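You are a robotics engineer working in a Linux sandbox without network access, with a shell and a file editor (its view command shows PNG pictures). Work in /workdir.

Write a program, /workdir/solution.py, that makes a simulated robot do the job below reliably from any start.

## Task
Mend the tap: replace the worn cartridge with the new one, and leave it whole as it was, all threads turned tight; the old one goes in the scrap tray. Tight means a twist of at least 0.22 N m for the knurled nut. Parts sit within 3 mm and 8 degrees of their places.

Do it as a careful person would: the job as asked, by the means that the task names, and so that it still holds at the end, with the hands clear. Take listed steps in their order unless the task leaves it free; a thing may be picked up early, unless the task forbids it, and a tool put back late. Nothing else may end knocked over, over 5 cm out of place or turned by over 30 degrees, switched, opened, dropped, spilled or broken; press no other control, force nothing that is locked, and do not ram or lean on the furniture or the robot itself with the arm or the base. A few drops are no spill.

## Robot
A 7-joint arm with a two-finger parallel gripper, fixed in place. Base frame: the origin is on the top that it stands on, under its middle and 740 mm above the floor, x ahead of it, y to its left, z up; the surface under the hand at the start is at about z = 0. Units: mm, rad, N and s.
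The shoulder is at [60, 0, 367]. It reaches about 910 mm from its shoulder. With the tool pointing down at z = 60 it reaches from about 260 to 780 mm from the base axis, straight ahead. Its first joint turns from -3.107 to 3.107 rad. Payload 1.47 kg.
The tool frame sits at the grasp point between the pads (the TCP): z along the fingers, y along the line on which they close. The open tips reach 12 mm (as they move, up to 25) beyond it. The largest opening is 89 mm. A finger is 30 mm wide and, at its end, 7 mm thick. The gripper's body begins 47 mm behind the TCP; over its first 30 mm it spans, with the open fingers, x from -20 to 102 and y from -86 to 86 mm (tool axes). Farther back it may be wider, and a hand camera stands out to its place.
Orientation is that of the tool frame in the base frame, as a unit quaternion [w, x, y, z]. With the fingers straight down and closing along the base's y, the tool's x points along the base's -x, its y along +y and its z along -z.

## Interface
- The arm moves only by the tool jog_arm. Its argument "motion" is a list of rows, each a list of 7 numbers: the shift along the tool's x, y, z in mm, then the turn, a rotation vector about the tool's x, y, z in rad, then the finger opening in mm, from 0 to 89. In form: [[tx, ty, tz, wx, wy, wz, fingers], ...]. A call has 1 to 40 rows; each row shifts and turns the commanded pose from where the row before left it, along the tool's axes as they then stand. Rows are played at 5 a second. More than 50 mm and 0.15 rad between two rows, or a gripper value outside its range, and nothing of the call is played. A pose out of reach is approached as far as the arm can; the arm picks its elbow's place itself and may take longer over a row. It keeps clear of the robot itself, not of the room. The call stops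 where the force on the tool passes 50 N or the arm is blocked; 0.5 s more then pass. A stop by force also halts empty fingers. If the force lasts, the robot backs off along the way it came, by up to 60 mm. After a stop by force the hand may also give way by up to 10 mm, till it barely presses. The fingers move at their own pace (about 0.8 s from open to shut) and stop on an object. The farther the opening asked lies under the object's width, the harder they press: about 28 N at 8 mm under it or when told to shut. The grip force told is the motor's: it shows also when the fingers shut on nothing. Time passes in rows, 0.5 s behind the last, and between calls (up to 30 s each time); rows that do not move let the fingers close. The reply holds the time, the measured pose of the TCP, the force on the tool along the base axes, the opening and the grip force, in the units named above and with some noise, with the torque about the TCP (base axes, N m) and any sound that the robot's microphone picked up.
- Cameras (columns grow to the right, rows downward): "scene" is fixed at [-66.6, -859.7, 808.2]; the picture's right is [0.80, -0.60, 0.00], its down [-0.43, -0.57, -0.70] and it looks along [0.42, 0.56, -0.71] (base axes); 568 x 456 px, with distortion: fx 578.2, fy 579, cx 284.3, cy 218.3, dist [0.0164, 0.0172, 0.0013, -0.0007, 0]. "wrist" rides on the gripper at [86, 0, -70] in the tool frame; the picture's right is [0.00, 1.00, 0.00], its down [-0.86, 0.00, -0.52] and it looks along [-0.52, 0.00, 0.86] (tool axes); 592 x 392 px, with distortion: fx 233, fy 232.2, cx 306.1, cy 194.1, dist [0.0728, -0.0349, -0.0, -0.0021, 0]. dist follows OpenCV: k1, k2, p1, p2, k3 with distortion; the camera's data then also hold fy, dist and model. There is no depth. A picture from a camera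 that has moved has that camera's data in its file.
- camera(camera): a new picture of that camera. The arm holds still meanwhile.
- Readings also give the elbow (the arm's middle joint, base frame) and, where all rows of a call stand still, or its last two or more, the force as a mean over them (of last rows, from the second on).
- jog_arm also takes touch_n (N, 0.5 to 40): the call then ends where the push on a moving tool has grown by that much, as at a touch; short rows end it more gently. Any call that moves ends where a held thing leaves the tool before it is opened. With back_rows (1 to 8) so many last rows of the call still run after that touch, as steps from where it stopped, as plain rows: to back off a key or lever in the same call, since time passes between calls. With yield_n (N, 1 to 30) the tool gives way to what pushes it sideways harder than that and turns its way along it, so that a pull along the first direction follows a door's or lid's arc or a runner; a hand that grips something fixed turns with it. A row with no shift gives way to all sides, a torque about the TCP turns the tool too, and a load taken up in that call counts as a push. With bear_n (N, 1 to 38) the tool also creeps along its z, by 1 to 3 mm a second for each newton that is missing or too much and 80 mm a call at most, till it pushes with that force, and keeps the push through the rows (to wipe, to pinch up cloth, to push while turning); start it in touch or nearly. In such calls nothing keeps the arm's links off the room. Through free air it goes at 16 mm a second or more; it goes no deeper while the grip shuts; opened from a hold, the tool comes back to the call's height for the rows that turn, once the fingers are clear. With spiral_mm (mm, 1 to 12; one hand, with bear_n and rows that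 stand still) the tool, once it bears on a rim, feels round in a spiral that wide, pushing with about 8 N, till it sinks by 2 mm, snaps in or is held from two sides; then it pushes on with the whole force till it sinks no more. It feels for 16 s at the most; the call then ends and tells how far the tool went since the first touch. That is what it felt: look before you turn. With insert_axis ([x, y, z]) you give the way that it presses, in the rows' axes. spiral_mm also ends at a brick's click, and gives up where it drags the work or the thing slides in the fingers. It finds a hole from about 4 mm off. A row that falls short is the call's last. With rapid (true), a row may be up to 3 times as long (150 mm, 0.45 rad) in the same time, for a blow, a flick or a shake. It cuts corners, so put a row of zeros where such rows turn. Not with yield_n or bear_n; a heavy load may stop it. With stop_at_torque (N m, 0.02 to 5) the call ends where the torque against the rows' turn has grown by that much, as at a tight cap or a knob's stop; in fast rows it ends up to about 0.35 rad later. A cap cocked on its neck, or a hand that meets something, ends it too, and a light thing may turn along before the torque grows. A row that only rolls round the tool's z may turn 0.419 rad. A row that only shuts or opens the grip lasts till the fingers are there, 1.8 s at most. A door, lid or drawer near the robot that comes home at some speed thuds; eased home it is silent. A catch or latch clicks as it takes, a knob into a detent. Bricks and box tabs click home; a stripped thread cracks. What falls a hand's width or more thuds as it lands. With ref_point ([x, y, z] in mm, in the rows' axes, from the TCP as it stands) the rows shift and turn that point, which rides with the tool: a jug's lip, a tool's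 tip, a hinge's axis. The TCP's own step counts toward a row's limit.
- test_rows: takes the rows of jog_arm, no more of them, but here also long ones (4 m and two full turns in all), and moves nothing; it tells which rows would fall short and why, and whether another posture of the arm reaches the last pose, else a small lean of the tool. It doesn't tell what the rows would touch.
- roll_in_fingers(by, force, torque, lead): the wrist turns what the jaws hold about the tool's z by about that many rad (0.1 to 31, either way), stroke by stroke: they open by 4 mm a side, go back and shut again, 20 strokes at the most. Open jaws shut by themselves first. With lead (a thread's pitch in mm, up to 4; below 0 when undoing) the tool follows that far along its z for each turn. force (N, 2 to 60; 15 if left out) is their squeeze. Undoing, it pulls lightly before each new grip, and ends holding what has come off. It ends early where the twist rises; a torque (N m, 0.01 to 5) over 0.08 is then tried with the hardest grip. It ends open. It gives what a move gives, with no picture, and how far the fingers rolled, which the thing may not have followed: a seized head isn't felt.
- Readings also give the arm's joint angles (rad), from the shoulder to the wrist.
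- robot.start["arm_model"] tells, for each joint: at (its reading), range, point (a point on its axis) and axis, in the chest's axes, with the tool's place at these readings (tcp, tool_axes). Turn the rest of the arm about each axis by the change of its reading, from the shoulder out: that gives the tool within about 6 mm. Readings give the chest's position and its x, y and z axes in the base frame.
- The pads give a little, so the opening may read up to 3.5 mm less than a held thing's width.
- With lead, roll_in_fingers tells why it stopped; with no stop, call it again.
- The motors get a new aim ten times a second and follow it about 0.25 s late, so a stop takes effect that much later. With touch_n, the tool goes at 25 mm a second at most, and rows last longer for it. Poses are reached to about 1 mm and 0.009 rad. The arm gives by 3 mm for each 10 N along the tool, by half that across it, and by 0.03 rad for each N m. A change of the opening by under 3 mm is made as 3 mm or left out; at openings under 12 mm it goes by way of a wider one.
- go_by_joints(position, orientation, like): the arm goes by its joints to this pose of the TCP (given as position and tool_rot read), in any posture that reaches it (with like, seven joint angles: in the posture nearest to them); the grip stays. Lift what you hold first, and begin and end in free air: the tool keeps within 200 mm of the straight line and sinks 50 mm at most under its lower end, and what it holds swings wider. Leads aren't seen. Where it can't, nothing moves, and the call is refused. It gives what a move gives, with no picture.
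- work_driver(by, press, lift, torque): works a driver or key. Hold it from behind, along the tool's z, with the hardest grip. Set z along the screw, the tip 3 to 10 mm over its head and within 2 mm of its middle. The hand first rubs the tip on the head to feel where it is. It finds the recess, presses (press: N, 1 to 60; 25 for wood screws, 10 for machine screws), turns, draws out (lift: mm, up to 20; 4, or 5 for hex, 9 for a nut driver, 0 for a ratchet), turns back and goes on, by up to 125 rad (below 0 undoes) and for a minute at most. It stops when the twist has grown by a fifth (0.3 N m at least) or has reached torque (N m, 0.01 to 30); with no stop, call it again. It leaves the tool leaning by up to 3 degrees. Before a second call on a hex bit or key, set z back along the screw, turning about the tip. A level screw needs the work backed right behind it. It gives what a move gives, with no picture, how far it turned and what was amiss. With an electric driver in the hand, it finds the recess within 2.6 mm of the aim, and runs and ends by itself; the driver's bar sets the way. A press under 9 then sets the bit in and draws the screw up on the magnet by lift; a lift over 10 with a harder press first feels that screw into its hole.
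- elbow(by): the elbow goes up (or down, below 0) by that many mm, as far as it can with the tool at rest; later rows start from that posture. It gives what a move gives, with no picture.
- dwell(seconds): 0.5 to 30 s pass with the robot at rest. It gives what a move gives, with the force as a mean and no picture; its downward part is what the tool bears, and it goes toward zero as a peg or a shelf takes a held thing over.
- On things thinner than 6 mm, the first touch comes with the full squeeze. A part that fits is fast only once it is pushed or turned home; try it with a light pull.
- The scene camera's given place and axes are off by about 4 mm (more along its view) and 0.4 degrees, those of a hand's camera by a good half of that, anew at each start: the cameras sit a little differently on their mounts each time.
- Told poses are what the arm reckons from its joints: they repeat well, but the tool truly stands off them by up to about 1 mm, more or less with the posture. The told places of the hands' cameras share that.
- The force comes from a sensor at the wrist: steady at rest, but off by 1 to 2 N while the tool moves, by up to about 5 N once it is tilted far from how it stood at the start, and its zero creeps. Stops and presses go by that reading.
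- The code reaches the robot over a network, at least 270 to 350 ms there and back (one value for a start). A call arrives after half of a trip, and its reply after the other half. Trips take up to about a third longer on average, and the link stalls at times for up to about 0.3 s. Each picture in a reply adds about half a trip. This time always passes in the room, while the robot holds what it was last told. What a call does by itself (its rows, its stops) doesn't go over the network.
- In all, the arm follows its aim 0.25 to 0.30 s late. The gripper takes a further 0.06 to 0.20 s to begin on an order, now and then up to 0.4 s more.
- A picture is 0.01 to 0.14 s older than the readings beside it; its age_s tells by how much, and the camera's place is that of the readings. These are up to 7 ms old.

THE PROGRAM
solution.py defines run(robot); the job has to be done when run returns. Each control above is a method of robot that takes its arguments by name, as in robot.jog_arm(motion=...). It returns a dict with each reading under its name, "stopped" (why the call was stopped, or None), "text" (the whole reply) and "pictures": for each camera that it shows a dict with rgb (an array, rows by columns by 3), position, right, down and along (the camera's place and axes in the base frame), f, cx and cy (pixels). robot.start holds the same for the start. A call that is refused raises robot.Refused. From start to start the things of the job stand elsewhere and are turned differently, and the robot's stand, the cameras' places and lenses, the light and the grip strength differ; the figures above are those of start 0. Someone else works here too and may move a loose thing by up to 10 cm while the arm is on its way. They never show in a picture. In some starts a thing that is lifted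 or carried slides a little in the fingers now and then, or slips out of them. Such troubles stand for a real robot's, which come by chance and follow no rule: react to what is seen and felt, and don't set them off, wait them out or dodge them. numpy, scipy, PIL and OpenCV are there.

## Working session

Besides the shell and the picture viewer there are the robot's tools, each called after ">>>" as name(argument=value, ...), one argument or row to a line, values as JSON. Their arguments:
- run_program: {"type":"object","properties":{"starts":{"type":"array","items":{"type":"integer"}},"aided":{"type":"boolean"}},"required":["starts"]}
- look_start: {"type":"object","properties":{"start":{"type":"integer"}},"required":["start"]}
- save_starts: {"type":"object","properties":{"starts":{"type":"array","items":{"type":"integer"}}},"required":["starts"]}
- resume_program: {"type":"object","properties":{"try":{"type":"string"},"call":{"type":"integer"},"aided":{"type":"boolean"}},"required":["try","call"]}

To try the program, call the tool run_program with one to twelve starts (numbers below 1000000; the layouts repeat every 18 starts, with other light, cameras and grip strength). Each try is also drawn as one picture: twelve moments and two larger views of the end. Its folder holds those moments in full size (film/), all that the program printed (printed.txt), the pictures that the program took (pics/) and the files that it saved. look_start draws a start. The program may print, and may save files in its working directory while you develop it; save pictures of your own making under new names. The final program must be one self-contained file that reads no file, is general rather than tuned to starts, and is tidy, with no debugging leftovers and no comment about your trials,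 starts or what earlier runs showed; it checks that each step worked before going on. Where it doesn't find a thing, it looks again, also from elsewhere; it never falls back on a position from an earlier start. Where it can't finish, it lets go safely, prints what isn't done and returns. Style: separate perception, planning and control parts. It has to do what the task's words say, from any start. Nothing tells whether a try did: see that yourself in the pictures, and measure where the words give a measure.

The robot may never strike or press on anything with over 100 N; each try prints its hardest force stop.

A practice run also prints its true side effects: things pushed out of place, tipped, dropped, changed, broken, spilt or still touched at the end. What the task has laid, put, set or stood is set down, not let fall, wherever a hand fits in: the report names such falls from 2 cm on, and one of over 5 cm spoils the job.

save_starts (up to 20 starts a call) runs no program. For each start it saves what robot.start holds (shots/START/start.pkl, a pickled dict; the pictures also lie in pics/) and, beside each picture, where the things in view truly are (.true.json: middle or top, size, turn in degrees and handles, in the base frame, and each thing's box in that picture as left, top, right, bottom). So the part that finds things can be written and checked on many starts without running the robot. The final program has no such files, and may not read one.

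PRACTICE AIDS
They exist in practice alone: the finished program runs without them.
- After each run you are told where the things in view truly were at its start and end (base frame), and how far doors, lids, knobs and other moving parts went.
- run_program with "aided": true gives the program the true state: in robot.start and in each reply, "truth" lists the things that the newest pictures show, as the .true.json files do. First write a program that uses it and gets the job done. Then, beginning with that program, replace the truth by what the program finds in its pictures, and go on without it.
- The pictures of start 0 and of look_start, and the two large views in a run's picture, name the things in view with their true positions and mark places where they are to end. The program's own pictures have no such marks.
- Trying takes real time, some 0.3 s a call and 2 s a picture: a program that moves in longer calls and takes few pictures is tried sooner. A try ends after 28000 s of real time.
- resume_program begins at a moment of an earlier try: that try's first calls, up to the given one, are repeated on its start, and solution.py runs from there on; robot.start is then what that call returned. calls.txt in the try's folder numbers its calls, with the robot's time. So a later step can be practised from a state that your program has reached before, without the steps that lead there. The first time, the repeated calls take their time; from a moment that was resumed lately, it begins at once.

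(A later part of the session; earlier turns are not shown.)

```bash
cd /workdir; cat src/a_head.py src/b_view.py
```

```text
"""Mend a single-lever tap: swap the worn cartridge for the new one.

Perception finds the tap, the tray and the loose parts, planning chooses places and hand
poses, control moves the arm, and Job strings the steps together and checks each of them.
Lengths are in mm, angles in rad, forces in N, all in the base frame unless said otherwise.
"""
from contextlib import suppress
from dataclasses import dataclass, replace
from functools import cache, cached_property
from itertools import combinations, product, takewhile

import cv2
import numpy as np
from scipy import ndimage
from scipy.optimize import least_squares
from scipy.signal import fftconvolve
from scipy.spatial.transform import Rotation

# ======================================================================================
# The things of the job
# ======================================================================================

UP = np.array([0.0, 0.0, 1.0])
BOARD_HALF = np.array([44.6, 139.6])    # along and across the lever
BOARD_TOP = 21.4
SPOUT_YAW = np.radians(120)             # from the lever
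SPOUT_LINE = [[0, 0, 52], [170, 0, 122], [190, 0, 112], [197, 0, 92]]
TRAY_HALF = np.array([65.0, 50.0])
TRAY_FLOOR, TRAY_RIM = 4.0, 25.0
THREAD_PITCH = 1.5
NUT_TORQUE = 0.33                       # N m; tight is 0.22 or more
DOT_OFFSET, DOT_HEIGHT = 6.0, 28.2      # the blue and the red dot on the handle
SOCKET_HALF = 5.0                       # the square hole in its foot
LEVER = np.array([[24.0, 0.0, 20.2], [74.0, 0.0, 28.5]])      # the middle line of its lever
LEVER_HALF = np.array([0.0, 8.0, 3.0])
WAIST = 17.0                            # how far from its foot a fallen part is taken
LEANING = 0.25                          # a part that is tilted by more has fallen over
JAMMED = 0.15                           # a cartridge that is tilted by more sticks in the tap's mouth


@dataclass(frozen=True)
class Part:
    name: str
    radius: float       # of its foot
    height: float
    width: float        # where the fingers take it
    opening: float      # of the fingers before they take it
    hold: float         # height of the TCP over its foot when it is held
    home: float         # height of its foot on the whole tap
    entry: float        # height of its foot where it first meets the tap
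    rest: float         # height of its foot when it is put on, but not yet pressed or screwed home
    steady: float       # let go with no more tilt than this, it settles on its foot
    profile: tuple      # radii and heights of the corners of its round body, anticlockwise


HANDLE = Part("handle", 20.0, 32.0, 40.0, 70.0, 29.5, 122.0, 138.0, 123.5, 0.65,
              ((0, 0), (20, 0), (20, 24), (17, 28), (0, 28)))
DOME = Part("dome cover", 26.5, 28.0, 53.0, 80.0, 27.0, 90.0, 110.0, 91.5, 0.65,
            ((24.3, 0), (26.8, 0), (26.8, 19.8), (18.7, 28), (12.85, 28), (24.3, 19)))
NUT = Part("knurled nut", 23.0, 16.0, 46.0, 72.0, 26.5, 92.0, 108.0, 96.7, 0.65,
           ((20.5, 0), (23.5, 0), (23.5, 16), (12.3, 16), (12.3, 11), (20.5, 11)))
WORN = Part("worn cartridge", 16.5, 66.0, 24.0, 50.0, 62.0, 72.0, 102.0, 72.0, 0.15,
            ((0, 0), (16.5, 0), (16.5, 32), (12, 32), (12, 45), (6, 45), (6, 66), (0, 66)))
NEW = replace(WORN, name="new cartridge")
HUB = replace(HANDLE, name="handle without its lever")
CARTRIDGES = (WORN, NEW)


def wrap(angle):
    return (angle + np.pi) % (2 * np.pi) - np.pi


def turn_z(angle):
    return Rotation.from_rotvec([0, 0, angle]).as_matrix()


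def turn_y(angle):
    return Rotation.from_rotvec([0, angle, 0]).as_matrix()


@dataclass(frozen=True, eq=False)
class Pose:
    """A frame.

    A part's origin is the middle of its foot, z its axis, and x runs along its lever or lug.
    The hand's origin is the TCP, x points to its camera and z from the fingers to the wrist.
    """
    p: np.ndarray
    R: np.ndarray

    @staticmethod
    def of(x, y, z, yaw=0.0, pitch=0.0):
        return Pose(np.array([x, y, z], float), turn_z(yaw) @ turn_y(pitch))

    @property
    def yaw(self):
        return np.arctan2(-self.R[0, 1], self.R[1, 1])

    @property
    def pitch(self):
        return np.arctan2(-self.R[2, 0], self.R[2, 2])

    @property
    def tilt(self):
        return np.arccos(np.clip(self.R[2, 2], -1, 1))

    def at(self, points):
        return np.asarray(points, float) @ self.R.T + self.p

    def local(self, points):
        return (np.asarray(points, float) - self.p) @ self.R

    def __matmul__(self, other):
        return Pose(self.at(other.p), self.R @ other.R)

    def inverse(self):
        return Pose(-self.p @ self.R, self.R.T)

    def shifted(self, shift):
        return Pose(self.p + shift, self.R)

    def nudged(self, change):
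        """Shifted by change[:3] and turned by change[3:], both in its own axes."""
        return self @ Pose(np.asarray(change[:3], float), Rotation.from_rotvec(change[3:]).as_matrix())


# ======================================================================================
# Perception
# ======================================================================================

def told_camera(picture):
    axes = np.column_stack([picture["right"], picture["down"], picture["along"]])
    return Pose(np.array(picture["position"], float), Rotation.from_matrix(axes).as_matrix())


class View:
    """One picture with its camera, and the hand that carried it, if any."""

    def __init__(self, picture, camera, hand=None):
        self.rgb = np.asarray(picture["rgb"], np.float32)
        self.camera, self.hand = camera, hand
        self.focal = np.array([picture["f"], picture.get("fy", picture["f"])], float)
        self.centre = np.array([picture["cx"], picture["cy"]], float)
        self.dist = np.array(picture.get("dist", [0] * 5), float)

    def project(self, points, camera=None):
        """Pixels of points; those outside the lens's cone land far outside the picture."""
        q = (camera or self.camera).local(points)
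        depth = np.maximum(q[..., 2], 1e-3)
        x, y = q[..., 0] / depth, q[..., 1] / depth
        r = np.minimum(x * x + y * y, 2.6)
        k1, k2, p1, p2, k3 = self.dist
        gain = 1 + r * (k1 + r * (k2 + r * k3))
        inside = r < 2.6
        u = x * gain + inside * (2 * p1 * x * y + p2 * (r + 2 * x * x))
        v = y * gain + inside * (p1 * (r + 2 * y * y) + 2 * p2 * x * y)
        return np.clip(np.stack([u, v], -1) * self.focal + self.centre, -9999, 9999)

    def shows(self, points, border=2):
        pixels = self.project(points)
        return np.all((pixels > border) & (pixels < np.array(self.rgb.shape[1::-1]) - 1 - border), -1)

    @staticmethod
    def sample(image, pixels, outside=0.0):
        """Interpolated values of an image at a two-dimensional array of pixels."""
        pixels = pixels.astype(np.float32)
        return cv2.remap(np.asarray(image, np.float32), pixels[..., 0], pixels[..., 1], cv2.INTER_LINEAR,
                         borderValue=(outside,) * 3)

    @cached_property
    def log(self):
        return np.log(cv2.GaussianBlur(self.rgb, (0, 0), 0.7) + 6)

    @cached_property
    def grey(self):
        return np.sqrt(self.rgb.mean(-1) + 4)

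    @cached_property
    def warm(self):
        """Log ratios red over green and green over blue."""
        return self.log[..., 0] - self.log[..., 1], self.log[..., 1] - self.log[..., 2]

    @cached_property
    def wood(self):
        rg, gb = self.warm
        return (rg > 0.08) & (rg < 0.62) & (gb > 0.22)

    @cached_property
    def red(self):
        rg, gb = self.warm
        return (rg > 0.7) & (gb < 0.45 * rg)

    @cached_property
    def yellow(self):
        rg, gb = self.warm
        return gb - 2 * np.abs(rg) > 0.3

    @cached_property
    def blue(self):
        return self.log[..., 2] - self.log[..., :2].max(-1) > 0.35

    @cached_property
    def table(self):
        """Pixels that show the green table top."""
        rg, gb = (cv2.GaussianBlur(ratio, (0, 0), 1.0) for ratio in self.warm)
        green = (gb - rg) / 2
        fits = (rg < 0) & (gb > -0.1) & (self.rgb[..., 1] > 18)
        sure = green[fits & (green > 0.11)]
        if sure.size < 500:
            return np.zeros(green.shape, bool)
        mask = (fits & (green > 0.64 * np.median(sure))).astype(np.uint8)
        return cv2.morphologyEx(mask, cv2.MORPH_OPEN, np.ones((4, 4), np.uint8)) > 0

    @cached_property
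    def steel(self):
        return ~(self.table | self.wood | self.red | self.yellow | self.blue)

    @cached_property
    def ridges(self):
        """For eight directions of the normal, how clear an edge each pixel shows, from 0 to 1."""
        light = cv2.GaussianBlur(np.sqrt(self.rgb + 4), (0, 0), 0.8)
        dx, dy = cv2.Sobel(light, -1, 1, 0), cv2.Sobel(light, -1, 0, 1)
        slopes = np.array([np.linalg.norm(np.cos(angle) * dx + np.sin(angle) * dy, axis=-1)
                           for angle in np.arange(8) * np.pi / 8], np.float32)
        clear = np.maximum(slopes - 1.5 * np.roll(slopes, 4, 0), 0)
        return clear / (clear + 3 * np.median(slopes) + 1.5)

    @cached_property
    def wide_ridges(self):
        return ndimage.gaussian_filter(ndimage.maximum_filter(self.ridges, (1, 3, 3)), (0, 1, 1))


def level_grid(centre, reach, step, height):
    offsets = np.arange(-round(reach / step), round(reach / step) + 1) * step
    x, y = np.meshgrid(centre[0] + offsets, centre[1] + offsets, indexing="ij")
    return np.stack([x, y, np.full_like(x, height)], -1)


def find_rectangle(view, mask, height, half, hollow, centre, reach, step):
    """Best place on the table for a level rectangle (with a hollow) that mask shows, and its score."""
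    grid = level_grid(centre, reach, step, height)
    pixels = view.project(grid)
    seen, table = view.sample(mask, pixels), view.sample(view.table, pixels)
    offsets = level_grid((0, 0), np.hypot(*half) + 30, step, 0)
    best = (None, -np.inf)
    yaws = np.radians(np.arange(0, 180, 6))
    for _ in range(2):
        for yaw in yaws:
            local = np.abs(offsets @ turn_z(yaw))[..., :2]
            whole = np.all(local < half, -1)
            within = whole & ~np.all(local < hollow, -1)
            around = np.all(local < half + 28, -1) & ~np.all(local < half + 6, -1)
            core = np.all(local < hollow - 6, -1)
            around = around / around.sum()
            score = (fftconvolve(seen, within / within.sum() - around - 0.7 * core / max(core.sum(), 1), "same")
                     + 0.6 * fftconvolve(table, around - whole / whole.sum(), "same"))
            index = np.unravel_index(score.argmax(), score.shape)
            if score[index] > best[1]:
                best = (Pose.of(*grid[index][:2], 0, yaw), score[index])
        yaws = best[0].yaw + np.radians([-4, -2, 2, 4])
    return best


def find_board(view, centre=(250, 0), reach=850):
    """The tap's board, roughly; the lever's side is taken to be the one toward the robot."""
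    board, score = find_rectangle(view, view.wood, BOARD_TOP - 4, BOARD_HALF, BOARD_HALF - 15, centre, reach, 4.0)
    if score < 0.6:
        return None
    return board if board.R[:, 0] @ board.p < 0 else board @ Pose.of(0, 0, 0, np.pi)


def find_tray(view, centre=(250, 0), reach=850, step=5.0):
    tray, score = find_rectangle(view, view.red, 18, TRAY_HALF, np.zeros(2), centre, reach, step)
    return tray if score > 0.85 else None
```

```bash
cd /workdir; cat src/c_fit.py
```

```text
# An outline is a line on a thing across which one colour channel falls off, going outward.
CHANNELS = {"grey": (1 / 3, 1 / 3, 1 / 3), "wood": (1.0, 0.0, 0.0), "steel": (0.0, 0.0, 1.0), "red": (1.0, -0.5, -0.5),
            "blue": (-0.5, -0.5, 1.0), "yellow": (0.5, 0.5, -1.0), "brown": (1.0, -1.0, 0.0)}
ANY = "any"     # in place of a channel: the colour changes in some way


@dataclass
class Outline:
    points: np.ndarray
    along: np.ndarray
    outward: np.ndarray
    channel: str
    either_way: bool = False    # the channel may also rise
    weight: float = 1.0

    def only(self, keep):
        return replace(self, points=self.points[keep], along=self.along[keep], outward=self.outward[keep])

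    def seen(self, view, pose):
        """Its pixels in a view, and their outward normals."""
        pixels, along, outward = (view.project(pose.at(self.points + shift))
                                  for shift in (0, 0.5 * self.along, 0.5 * self.outward))
        normals = (along - pixels)[:, ::-1] * [1, -1]
        normals /= np.linalg.norm(normals, axis=1, keepdims=True) + 1e-9
        return pixels, normals * np.sign(np.sum(normals * (outward - pixels), 1))[:, None]


def circle(centre, radius, channel, count=48, inward=False, **more):
    angles = np.linspace(0, 2 * np.pi, count, endpoint=False)
    radial = np.column_stack([np.cos(angles), np.sin(angles), np.zeros(count)])
    return Outline(centre + radius * radial, np.cross(UP, radial), -radial if inward else radial, channel, **more)


def segment(start, end, outward, channel, count, **more):
    start, end = np.array(start, float), np.array(end, float)
    along = (end - start) / np.linalg.norm(end - start)
    return Outline(np.linspace(start, end, count), np.tile(along, (count, 1)), np.tile(outward, (count, 1)),
                   channel, **more)


def dot_outlines(height):
    return [circle([0, -DOT_OFFSET, height], 3.0, "red", 16, weight=1.5),
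            circle([0, DOT_OFFSET, height], 3.0, "blue", 16, weight=1.5)]


def tap_outlines(eye):
    """The handle's dots, and those top edges of the board that stand out clearly from eye."""
    outlines = dot_outlines(HANDLE.home + DOT_HEIGHT)
    for axis in (0, 1):
        for sign in (-1, 1):
            outward, along = sign * np.eye(3)[axis], np.eye(3)[1 - axis]
            middle = outward * BOARD_HALF[axis] + UP * BOARD_TOP
            span = along * (BOARD_HALF[1 - axis] - 8)
            slant = (eye - middle) @ outward / (eye[2] - BOARD_TOP)
            if not -0.01 < slant < 0.3:
                edge = segment(middle - span, middle + span, outward, "wood", 20 if axis else 40)
                outlines.append(edge.only(np.abs(edge.points[:, 1]) > 45))
    return outlines


def facing(ring, eye, low, high):
    """The arc of a circle that faces eye by between low and high, as a cosine."""
    share = ring.points[:, :2] @ eye[:2] / np.hypot(*ring.points[0, :2]) / np.hypot(*eye[:2])
    return ring.only((low <= share) & (share <= high))


def cartridge_outlines(part, eye):
    """The visible edges of the body and the collar."""
    colour = "blue" if part is NEW else "brown"
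    across = np.cross(UP, eye) / np.hypot(*eye[:2])
    if np.hypot(*eye[:2]) < 0.2 * eye[2]:
        outlines = [circle([0, 0, 32], 16.5, colour)]
    else:
        outlines = [segment(side * 16.5 + 4 * UP, side * 16.5 + 28 * UP, side, colour, 8) for side in (across, -across)]
        outlines += [facing(circle([0, 0, 0.2], 16.5, colour), eye, 0.3, 1),
                     facing(circle([0, 0, 44.9], 11.7, "grey", either_way=True), eye, -0.85, -0.1)]
    if part is NEW:
        outlines.append(facing(circle([0, 0, 31.8], 12.3, colour, inward=True), eye, 0.3, 1))
    return outlines


def part_outlines(part, eye):
    """What can be seen of a part from eye, which is given in the part's own frame."""
    if part is HANDLE:
        lever = [segment([45, y, 24], [70, y, 26], [0, np.sign(y), 0], "grey", 8, either_way=True, weight=0.5)
                 for y in (-8.5, 8.5)]
        return dot_outlines(DOT_HEIGHT) + [circle([0, 0, 28], 17.0, "grey", 32, either_way=True, weight=0.5)] + lever
    if part is DOME:
        return [circle([0, 0, 28], 12.85, "steel", inward=True), circle([0, 0, 28], 18.7, "grey", either_way=True),
                facing(circle([0, 0, 19.8], 26.8, "grey", either_way=True), eye, 0.4, 1)]
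    if part is NUT:
        return [circle([0, 0, 16], 12.3, "yellow", inward=True), circle([0, 0, 15.6], 23.8, "yellow")]
    return cartridge_outlines(part, eye)


@cache
def section(part):
    """The solid of a part's round body, as a raster over radius and height in half millimetres."""
    raster = np.zeros((64, 144), np.uint8)
    cv2.fillPoly(raster, [np.round(2 * np.array(part.profile)[:, ::-1] + [2, 0]).astype(np.int32)], 1)
    return cv2.erode(raster, np.ones((3, 3), np.uint8)) > 0


def handle_details(eye):
    """The three edges of the lever that face eye, and the dots or the socket."""
    faces = np.sign(np.cross(LEVER[1] - LEVER[0], eye - LEVER[0])[[0, 2, 1]] * [0, 1, -1])
    sides = faces * LEVER_HALF * [[0, 1, 1], [0, 1, -1], [0, -1, 1]]
    pieces = [segment(*(LEVER + side), side, ANY, 16) for side in sides]
    if eye[2] > DOT_HEIGHT + 0.25 * np.hypot(*eye[:2]):
        pieces += dot_outlines(DOT_HEIGHT)
    if eye[2] < -0.25 * np.hypot(*eye[:2]):
        corners = np.array([[1, 1, 0], [-1, 1, 0], [-1, -1, 0], [1, -1, 0], [1, 1, 0]]) * SOCKET_HALF
        pieces += [segment(start, end, start + end, ANY, 5) for start, end in zip(corners, corners[1:])]
    return pieces


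def body_outline(part, eye):
    """The creases and the silhouette of a part that can be seen from eye, however it lies."""
    pieces = []
    for (r0, z0), (r1, z1) in zip(part.profile, part.profile[1:] + part.profile[:1]):
        if r0:
            pieces.append(circle([0, 0, z0], r0, ANY, int(1.6 * r0)))
        if z1 > z0 and r0:
            cosine = (r0 + (z0 - eye[2]) * (r0 - r1) / (z1 - z0)) / (np.hypot(*eye[:2]) + 1e-6)
            for side in (-1, 1) * bool(abs(cosine) < 1):
                radial = turn_z(np.arctan2(eye[1], eye[0]) + side * np.arccos(cosine))[:, 0]
                ends = r0 * radial + z0 * UP, r1 * radial + z1 * UP
                pieces.append(segment(*ends, radial, ANY, int((z1 - z0) / 3) + 1))
    if part is HANDLE:
        pieces += handle_details(eye)
    outline = Outline(*(np.concatenate([getattr(piece, field) for piece in pieces])
                        for field in ("points", "along", "outward")), ANY)
    sight = (eye - outline.points) / np.linalg.norm(eye - outline.points, axis=1, keepdims=True)
    rays = outline.points[:, None] + np.arange(1, 56, 1.3)[:, None] * sight[:, None]
    radius, height = np.hypot(rays[..., 0], rays[..., 1]), rays[..., 2]
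    hidden = section(part)[np.clip(2 * radius + 0.5, 0, 63).astype(int), np.clip(2 * height + 2.5, 0, 143).astype(int)]
    return outline.only(~hidden.any(1))


class Edges:
    """Where the picture has the edges that belong to the outlines of a thing near a pose."""

    def __init__(self, view, pose, outlines, reach):
        steps = np.arange(-reach - 1.5, reach + 1.6, 0.5)
        found = []
        for outline in outlines:
            pixels, normals = outline.seen(view, pose)
            profile = view.sample(view.rgb, pixels[:, None] + steps[:, None] * normals[:, None])
            fall = (profile[:, :-4] + profile[:, 1:-3] - profile[:, 3:-1] - profile[:, 4:]) / 2
            fall = np.abs(fall).mean(-1) if outline.channel is ANY else fall @ CHANNELS[outline.channel]
            fall = np.abs(fall) if outline.either_way else fall
            offsets = steps[2:-2]
            peak = 1 + np.argmax((fall * (1 - 0.4 * (offsets / (reach + 0.5)) ** 2))[:, 1:-1], 1)
            before, top, after = (fall[np.arange(len(peak)), peak + k] for k in (-1, 0, 1))
            offset = offsets[peak] + 0.25 * np.clip((after - before) / (2 * top - before - after + 1e-6), -1, 1)
            clear = (top > 3.5) & (top >= before) & (top >= after) & view.shows(pose.at(outline.points), reach + 3)
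            found.append((outline.points, pixels + offset[:, None] * normals, normals,
                          clear * np.clip(top / 15, 0, 1) * outline.weight))
        self.view = view
        self.points, self.pixels, self.normals, self.weights = map(np.concatenate, zip(*found))

    def misses(self, pose, camera=None):
        return np.sum((self.view.project(pose.at(self.points), camera) - self.pixels) * self.normals, 1)

    def support(self, pose):
        """The share of the outlines that the picture bears out."""
        return np.mean((self.weights > 0) & (np.abs(self.misses(pose)) < 1.0))


def solve(misses, spread):
    """The change that makes the misses (in pixels) least; spread tells what change to expect."""
    spread = np.asarray(spread, float)

    def terms(scaled):
        miss = misses(scaled * spread) / 0.4
        return np.append(np.sign(miss) * np.sqrt(np.log1p(miss ** 2)), scaled)
    return least_squares(terms, np.zeros(len(spread)), method="lm", max_nfev=30 * len(spread)).x * spread


def calibrate(views, tap, mount):
    """Fits the tap's place and the camera's place on the hand to views of the whole tap."""
    for reach in (6, 4, 2, 2):
        edges = [Edges(view, tap, tap_outlines(tap.local(view.camera.p)), reach) for view in views]

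        def changed(change):
            return tap @ Pose.of(*change[:2], 0, change[2]), mount.nudged(change[3:])

        def misses(change):
            pose, camera = changed(change)
            return np.concatenate([e.weights * e.misses(pose, e.view.hand @ camera) for e in edges]) / (reach / 2)
        tap, mount = changed(solve(misses, [10, 10, 0.05, 3, 3, 5, 0.006, 0.006, 0.006]))
        for view in views:
            view.camera = view.hand @ mount
    return tap, mount, np.median([e.support(tap) for e in edges])


def find_dots(views, centre, reach, height):
    """Best place for the handle's pair of dots at a height: their middle and yaw, and a score."""
    grid = level_grid(centre, reach, 1.0, height)
    marks = []
    for view in views:
        log = view.sample(view.log, view.project(grid))
        spots = cv2.GaussianBlur(log, (0, 0), 1.3) - cv2.GaussianBlur(log, (0, 0), 5.0)
        marks.append([spots[..., 0] - spots[..., 1:].max(-1), spots[..., 2] - spots[..., :2].max(-1)])
    red, blue = np.mean(marks, 0)
    best = (None, -np.inf)
    for yaw in np.radians(np.arange(0, 360, 10)):
        dx, dy, _ = turn_z(yaw) @ [0, DOT_OFFSET, 0]
        score = np.minimum(*(cv2.warpAffine(image, np.array([[1, 0, sign * dy], [0, 1, sign * dx]]), image.shape[::-1])
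                             for image, sign in ((red, 1), (blue, -1))))
        index = np.unravel_index(score.argmax(), score.shape)
        if score[index] > best[1]:
            best = (Pose.of(*grid[index], yaw), score[index])
    return best


# How far a part may be from where it is thought to be: shifts and turns in the hand's axes.
STANDING = (4, 4, 0, 0, 0, 0.1)
ON_AXIS = (0, 0, 4, 0, 0, 0.1)
ASKEW = (3, 3, 6, 0.1, 0.1, 0.2)
SUNK = (0.3, 1, 4, 0, 0, 0.03)
SWUNG = (0.3, 1, 4, 0, 0.05, 0.03)
KNOCKED = (2, 1, 4, 0, 0.05, 0.03)


def fit_part(view, part, pose, spread, reaches=(5, 2.5, 1.5)):
    """Draws a part's pose onto its edges in a view; returns the pose and how well it is borne out."""
    spread = np.array(spread, float) * [1, 1, 1, 1, 1, part is HANDLE]
    for reach in reaches:
        edges = Edges(view, pose, part_outlines(part, pose.local(view.camera.p)), reach)
        frame = Pose(pose.at(UP * part.height), view.hand.R)
        within = frame.inverse() @ pose
        change = solve(lambda c: edges.weights * edges.misses(frame.nudged(c) @ within) / max(reach / 2, 1), spread)
        pose = frame.nudged(change) @ within
    return pose, edges.support(pose)


def find_slide(view, part, pose):
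    """The pose of a held part that may have slid or swung between the pads, and its support.

    One view tells depth badly, so a slide across the fingers is believed only on much better support.
    """
    outlines = part_outlines(part, pose.local(view.camera.p))

    def likeliest(across):
        guesses = [pose.shifted(view.hand.R @ [x, 0, z]) for x in across for z in np.arange(-18, 22, 3)]
        return sorted(guesses, key=lambda guess: -Edges(view, guess, outlines, 3).weights.sum())
    best = fit_part(view, part, pose, SUNK)
    for guesses, spread, gain in ((likeliest([0])[:2], SUNK, 0.1), ([pose], SWUNG, 0.12),
                                  (likeliest(np.arange(-18, 19, 3))[:4], KNOCKED, 0.2)):
        for guess in guesses:
            fit = fit_part(view, part, guess, spread, reaches=(5, 2.5, 1.5, 1.5))
            if fit[1] > best[1] + gain:
                best = fit
    return best


def find_on_tap(view, part, tap):
    """The likeliest pose of a part that sits about upright on the tap, and its support."""
    return max((fit_part(view, part, tap.shifted(UP * height), ASKEW, reaches=(8, 5, 2.5, 1.5))
                for height in (part.rest, part.entry, part.entry + 12)), key=lambda fit: fit[1])


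def ring_contrast(image, step, inside, outside):
    """For each cell of a level grid, the mean over one ring round it less that over another."""
    radius = np.linalg.norm(level_grid((0, 0), max(inside + outside), step, 0), axis=-1)
    plus, minus = ((low <= radius) & (radius <= high) for low, high in (inside, outside))
    return fftconvolve(image, plus / plus.sum() - minus / minus.sum(), "same")


def peaks(grid, score, allowed, size):
    """The allowed points of a grid where the score is the highest in a window, the best first."""
    chosen = allowed & (score == ndimage.maximum_filter(score, size))
    return grid[chosen][np.argsort(-score[chosen])]


def round_marks(view, part, centre, reach, ground):
    """A few places where the view shows the colours of a round part that stands on the ground."""
    if part is NUT:
        image, height, inside, outside = view.yellow, 16, (14, 21), (32, 40)
    elif part is DOME:
        image, height, inside, outside = view.log[..., 2], 28, (14, 17.5), (0, 10)
    else:
        image, height, inside, outside = view.blue if part is NEW else view.wood, 18, (0, 16), (38, 46)
    grid = level_grid(centre, reach + 40, 1.5, ground + height)
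    score = ring_contrast(view.sample(image, view.project(grid)), 1.5, inside, outside)
    near = view.shows(grid, 8) & (np.linalg.norm(grid[..., :2] - centre[:2], axis=-1) < reach)
    return [Pose.of(*point[:2], ground) for point in peaks(grid, score, near & (score > 0.15), 21)[:6]]


def find_part(view, part, centre, reach, ground):
    """A part that stands on the ground within reach of centre: its pose and support, or None and 0."""
    if part is HANDLE:
        dots, score = find_dots([view], centre, reach, ground + DOT_HEIGHT)
        guesses = [dots.shifted(-UP * DOT_HEIGHT)] if score > 0.12 else []
    else:
        guesses = round_marks(view, part, centre, reach, ground)
    fits = [fit_part(view, part, guess, STANDING) for guess in guesses]
    return max(fits, key=lambda fit: fit[1], default=(None, 0.0))


def colour_of(view, part):
    """The pixels that may belong to a part."""
    return view.yellow if part is NUT else view.blue if part is NEW else view.wood if part is WORN else view.steel


def find_strays(view, part, centre, reach, in_sight):
    """Points of the table, the likeliest first, where a view shows a patch of a part's colour and size.

    in_sight tells for points whether nothing that is known stands between them and the camera.
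    """
    grid = level_grid(centre, reach, 4.0, 14.0)
    patches = view.sample(colour_of(view, part), view.project(grid)) * view.shows(grid)
    patches[patches > 0] *= in_sight(grid[patches > 0], view)
    score = ring_contrast(patches, 4.0, (0, part.radius), (48, 60))
    return peaks(grid * [1, 1, 0], score, score > 0.2, 13)


@cache
def skin_points(part):
    """Points on the part that have its colour."""
    corners = np.array(part.profile[:3] if part is NEW else part.profile, float)
    middles = (corners[1:] + corners[:-1]) / 2
    rings = [circle([0, 0, height], 0.92 * radius, ANY, 10).points for radius, height in middles]
    return np.concatenate(rings + [np.linspace(*LEVER, 25)] * (part is HANDLE))


def likeness(views, part, pose, shifts=np.zeros((1, 3)), wide=False):
    """How well the views agree with a part at a pose, for each of some shifts of it."""
    total = 0.0
    for view in views:
        pixels, normals = body_outline(part, pose.local(view.camera.p)).seen(view, pose)
        layers = np.round(np.arctan2(normals[:, 1], normals[:, 0]) * 8 / np.pi).astype(int) % 8
        middle = pose.at(UP * WAIST)
        moves = view.project(middle + shifts) - view.project(middle)
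        ridges = view.wide_ridges if wide else view.ridges
        total += mean_at([ridges[layer] for layer in layers], pixels, moves)
        skin = view.project(pose.at(skin_points(part)))
        total += 0.3 * mean_at([colour_of(view, part)] * len(skin), skin, moves)
    return total / len(views)


def mean_at(images, pixels, moves):
    """The mean over the pixels, each in its own image, for each of some moves of all of them."""
    moves = np.clip(moves.round(), -80, 80).astype(int)
    low, size = moves.min(0), np.ptp(moves, axis=0) + 1
    total = np.zeros(size[::-1], np.float32)
    for image, (column, row) in zip(images, pixels.round().astype(int) + low):
        patch = image[max(row, 0):max(row + size[1], 0), max(column, 0):max(column + size[0], 0)]
        total[max(-row, 0):max(-row, 0) + patch.shape[0], max(-column, 0):max(-column, 0) + patch.shape[1]] += patch
    return total[moves[:, 1] - low[1], moves[:, 0] - low[0]] / len(pixels)


def fit_body(views, part, pose):
    """Draws a part's pose onto its edges in several views."""
    for reach in (5, 3, 2):
        edges = [Edges(view, pose, [body_outline(part, pose.local(view.camera.p))], reach) for view in views]
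        frame = pose @ Pose.of(0, 0, WAIST)

        def changed(change):
            return frame.nudged(change) @ Pose.of(0, 0, -WAIST)
        pose = changed(solve(lambda c: np.concatenate([e.weights * e.misses(changed(c)) for e in edges]) / reach,
                             (3, 3, 3, 0.1, 0.1, 0.1 * (part is HANDLE))))
    return pose


def part_points(part):
    """Points on the corners of a part."""
    points = [circle([0, 0, height], radius, "grey", 8).points for radius, height in part.profile if radius]
    return np.concatenate(points + [np.linspace(*LEVER, 4) + side * LEVER_HALF for side in (-1, 1)] * (part is HANDLE))


def underside(part, pose):
    return pose.at(part_points(part))[:, 2].min()


def attitudes(part, perched):
    """Turns with which a part may rest: the whole handle in four ways, a round part leaning any way.

    A part that is perched on the tap is about upright, and a cartridge does not stand on its stem.
    """
    if part is HANDLE:
        rests = Rotation.from_euler("YXZ", [[0, 0, 0], [177, 0, 0], [0, 90, -9], [0, -90, 9]], degrees=True).as_matrix()
        counts = [48] * 4
    else:
        tilts = np.radians([0, 25, 50, 72, 90, 108, 130] + [155, 180] * (part not in CARTRIDGES))
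        rests, counts = map(turn_y, tilts), np.maximum(np.round(32 * np.sin(tilts)), 1).astype(int)
    return [turn_z(2 * np.pi * step / count) @ rest for rest, count in zip(rests, counts) for step in range(count)
            if rest[2, 2] > 0.6 or not perched]


def resting_guesses(views, part, point):
    """The likeliest poses of a part that stands, lies or leans near a point and a little over it."""
    flat = level_grid((0, 0), 30, 2.0, 0).reshape(-1, 3)
    shifts = np.concatenate([flat + UP * lift for lift in (0, 4, 8, 13, 18, 23)])
    guesses = {}
    for turn in attitudes(part, perched=point[2] > 60):
        pose = Pose(point, turn) @ Pose.of(0, 0, -WAIST)
        pose = pose.shifted(UP * (point[2] - underside(part, pose)))
        scores = likeness(views, part, pose, shifts, wide=True)
        guesses[pose.shifted(shifts[scores.argmax()])] = scores.max() - 0.03 * abs(np.sin(2 * pose.tilt))
    return sorted(guesses, key=guesses.get)[-10:]


def lever_guesses(views, hubs):
    """The likeliest poses of the handle for some poses of its hub, which looks much the same either way up."""
    hubs = hubs + [hub @ Pose.of(0, 0, HUB.profile[-1][1], 0, np.pi) for hub in hubs]
    guesses = [hub @ Pose.of(0, 0, 0, yaw) for hub in hubs for yaw in np.radians(np.arange(0, 360, 6))]
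    guesses = [guess for guess in guesses if underside(HANDLE, guess) > -10]
    return sorted(guesses, key=lambda guess: likeness(views, HANDLE, guess, wide=True)[0])[-10:]


def halo(pixels):
    """A ring of pixels a little outside the hull of some."""
    hull = cv2.convexHull(pixels.astype(np.float32))[:, 0]
    ring = np.linspace(hull, np.roll(hull, -1, 0), 6, endpoint=False).reshape(-1, 2)
    outward = ring - hull.mean(0)
    return ring + 6 * outward / (np.linalg.norm(outward, axis=1, keepdims=True) + 1e-6)


def clearness(views, part, pose):
    """How much better the views bear out a part's edges and colour at a pose than a little beside it."""
    beside = [pose.shifted(shift) for shift in circle(np.zeros(3), 7.0, ANY, 6).points]
    found = []
    for view in views:
        outline = body_outline(part, pose.local(view.camera.p))
        support, *chance = (Edges(view, guess, [outline], 2).support(guess) for guess in [pose] + beside)
        areas = view.project(pose.at(skin_points(part))), halo(view.project(pose.at(part_points(part))))
        colours = [view.sample(colour_of(view, part), pixels[None]).mean() for pixels in areas]
        found.append([support - np.mean(chance), *colours])
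    gain, inside, outside = np.mean(found, 0)
    return gain * min(inside / 0.5, 1) + 0.3 * (inside - outside)


def best_fits(views, part, guesses):
    """The guesses drawn onto the part's edges, the best first."""
    fits = [fit_body(views, part, guess) for guess in guesses]
    return sorted(fits, key=lambda fit: -likeness(views, part, fit)[0] - clearness(views, part, fit))


def find_body(views, part, point):
    """The pose of a part near a point, however it lies, and its clearness."""
    found = []
    for _ in range(2):
        guesses = resting_guesses(views, part, point)
        if part is HANDLE:
            guesses += lever_guesses(views, best_fits(views, HUB, resting_guesses(views, HUB, point))[:2])
        found = best_fits(views, part, guesses + found)[:1]
        aside = (found[0].at(UP * WAIST) - point) * [1, 1, 0]
        if np.linalg.norm(aside) < 15:
            break
        point = point + aside
    return found[0], clearness(views, part, found[0])


def find_lug(views, pose):
    """The new cartridge's pose with x along its lug, a white block on the blue body, and a score."""
    yaws = np.radians(np.arange(0, 360, 2))
    radial = np.column_stack([np.cos(yaws), np.sin(yaws), 0 * yaws])
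    total, weights = 0.0, 0.3
    for view in views:
        points = pose.p + radial[:, None] * np.array([17.5, 18.5, 19.0, 19.0])[:, None] + np.outer([28, 28, 26, 23], UP)
        light = view.sample(view.rgb[..., 0], view.project(points)).mean(1)
        middle, sides = ndimage.uniform_filter1d(light, 5, mode="wrap"), ndimage.uniform_filter1d(light, 3, mode="wrap")
        contrast = np.log((middle + 15) / (np.maximum(np.roll(sides, 9), np.roll(sides, -9)) + 15))
        sight = view.camera.p - points[:, 0]
        distance = np.linalg.norm(sight, axis=1)
        weight = (np.sum(sight * radial, 1) / distance > -0.15) * view.shows(points[:, 0]) * (200 / distance) ** 2
        total, weights = total + weight * contrast, weights + weight
    score = total / weights
    return Pose.of(*pose.p, yaws[score.argmax()]), score.max()
```

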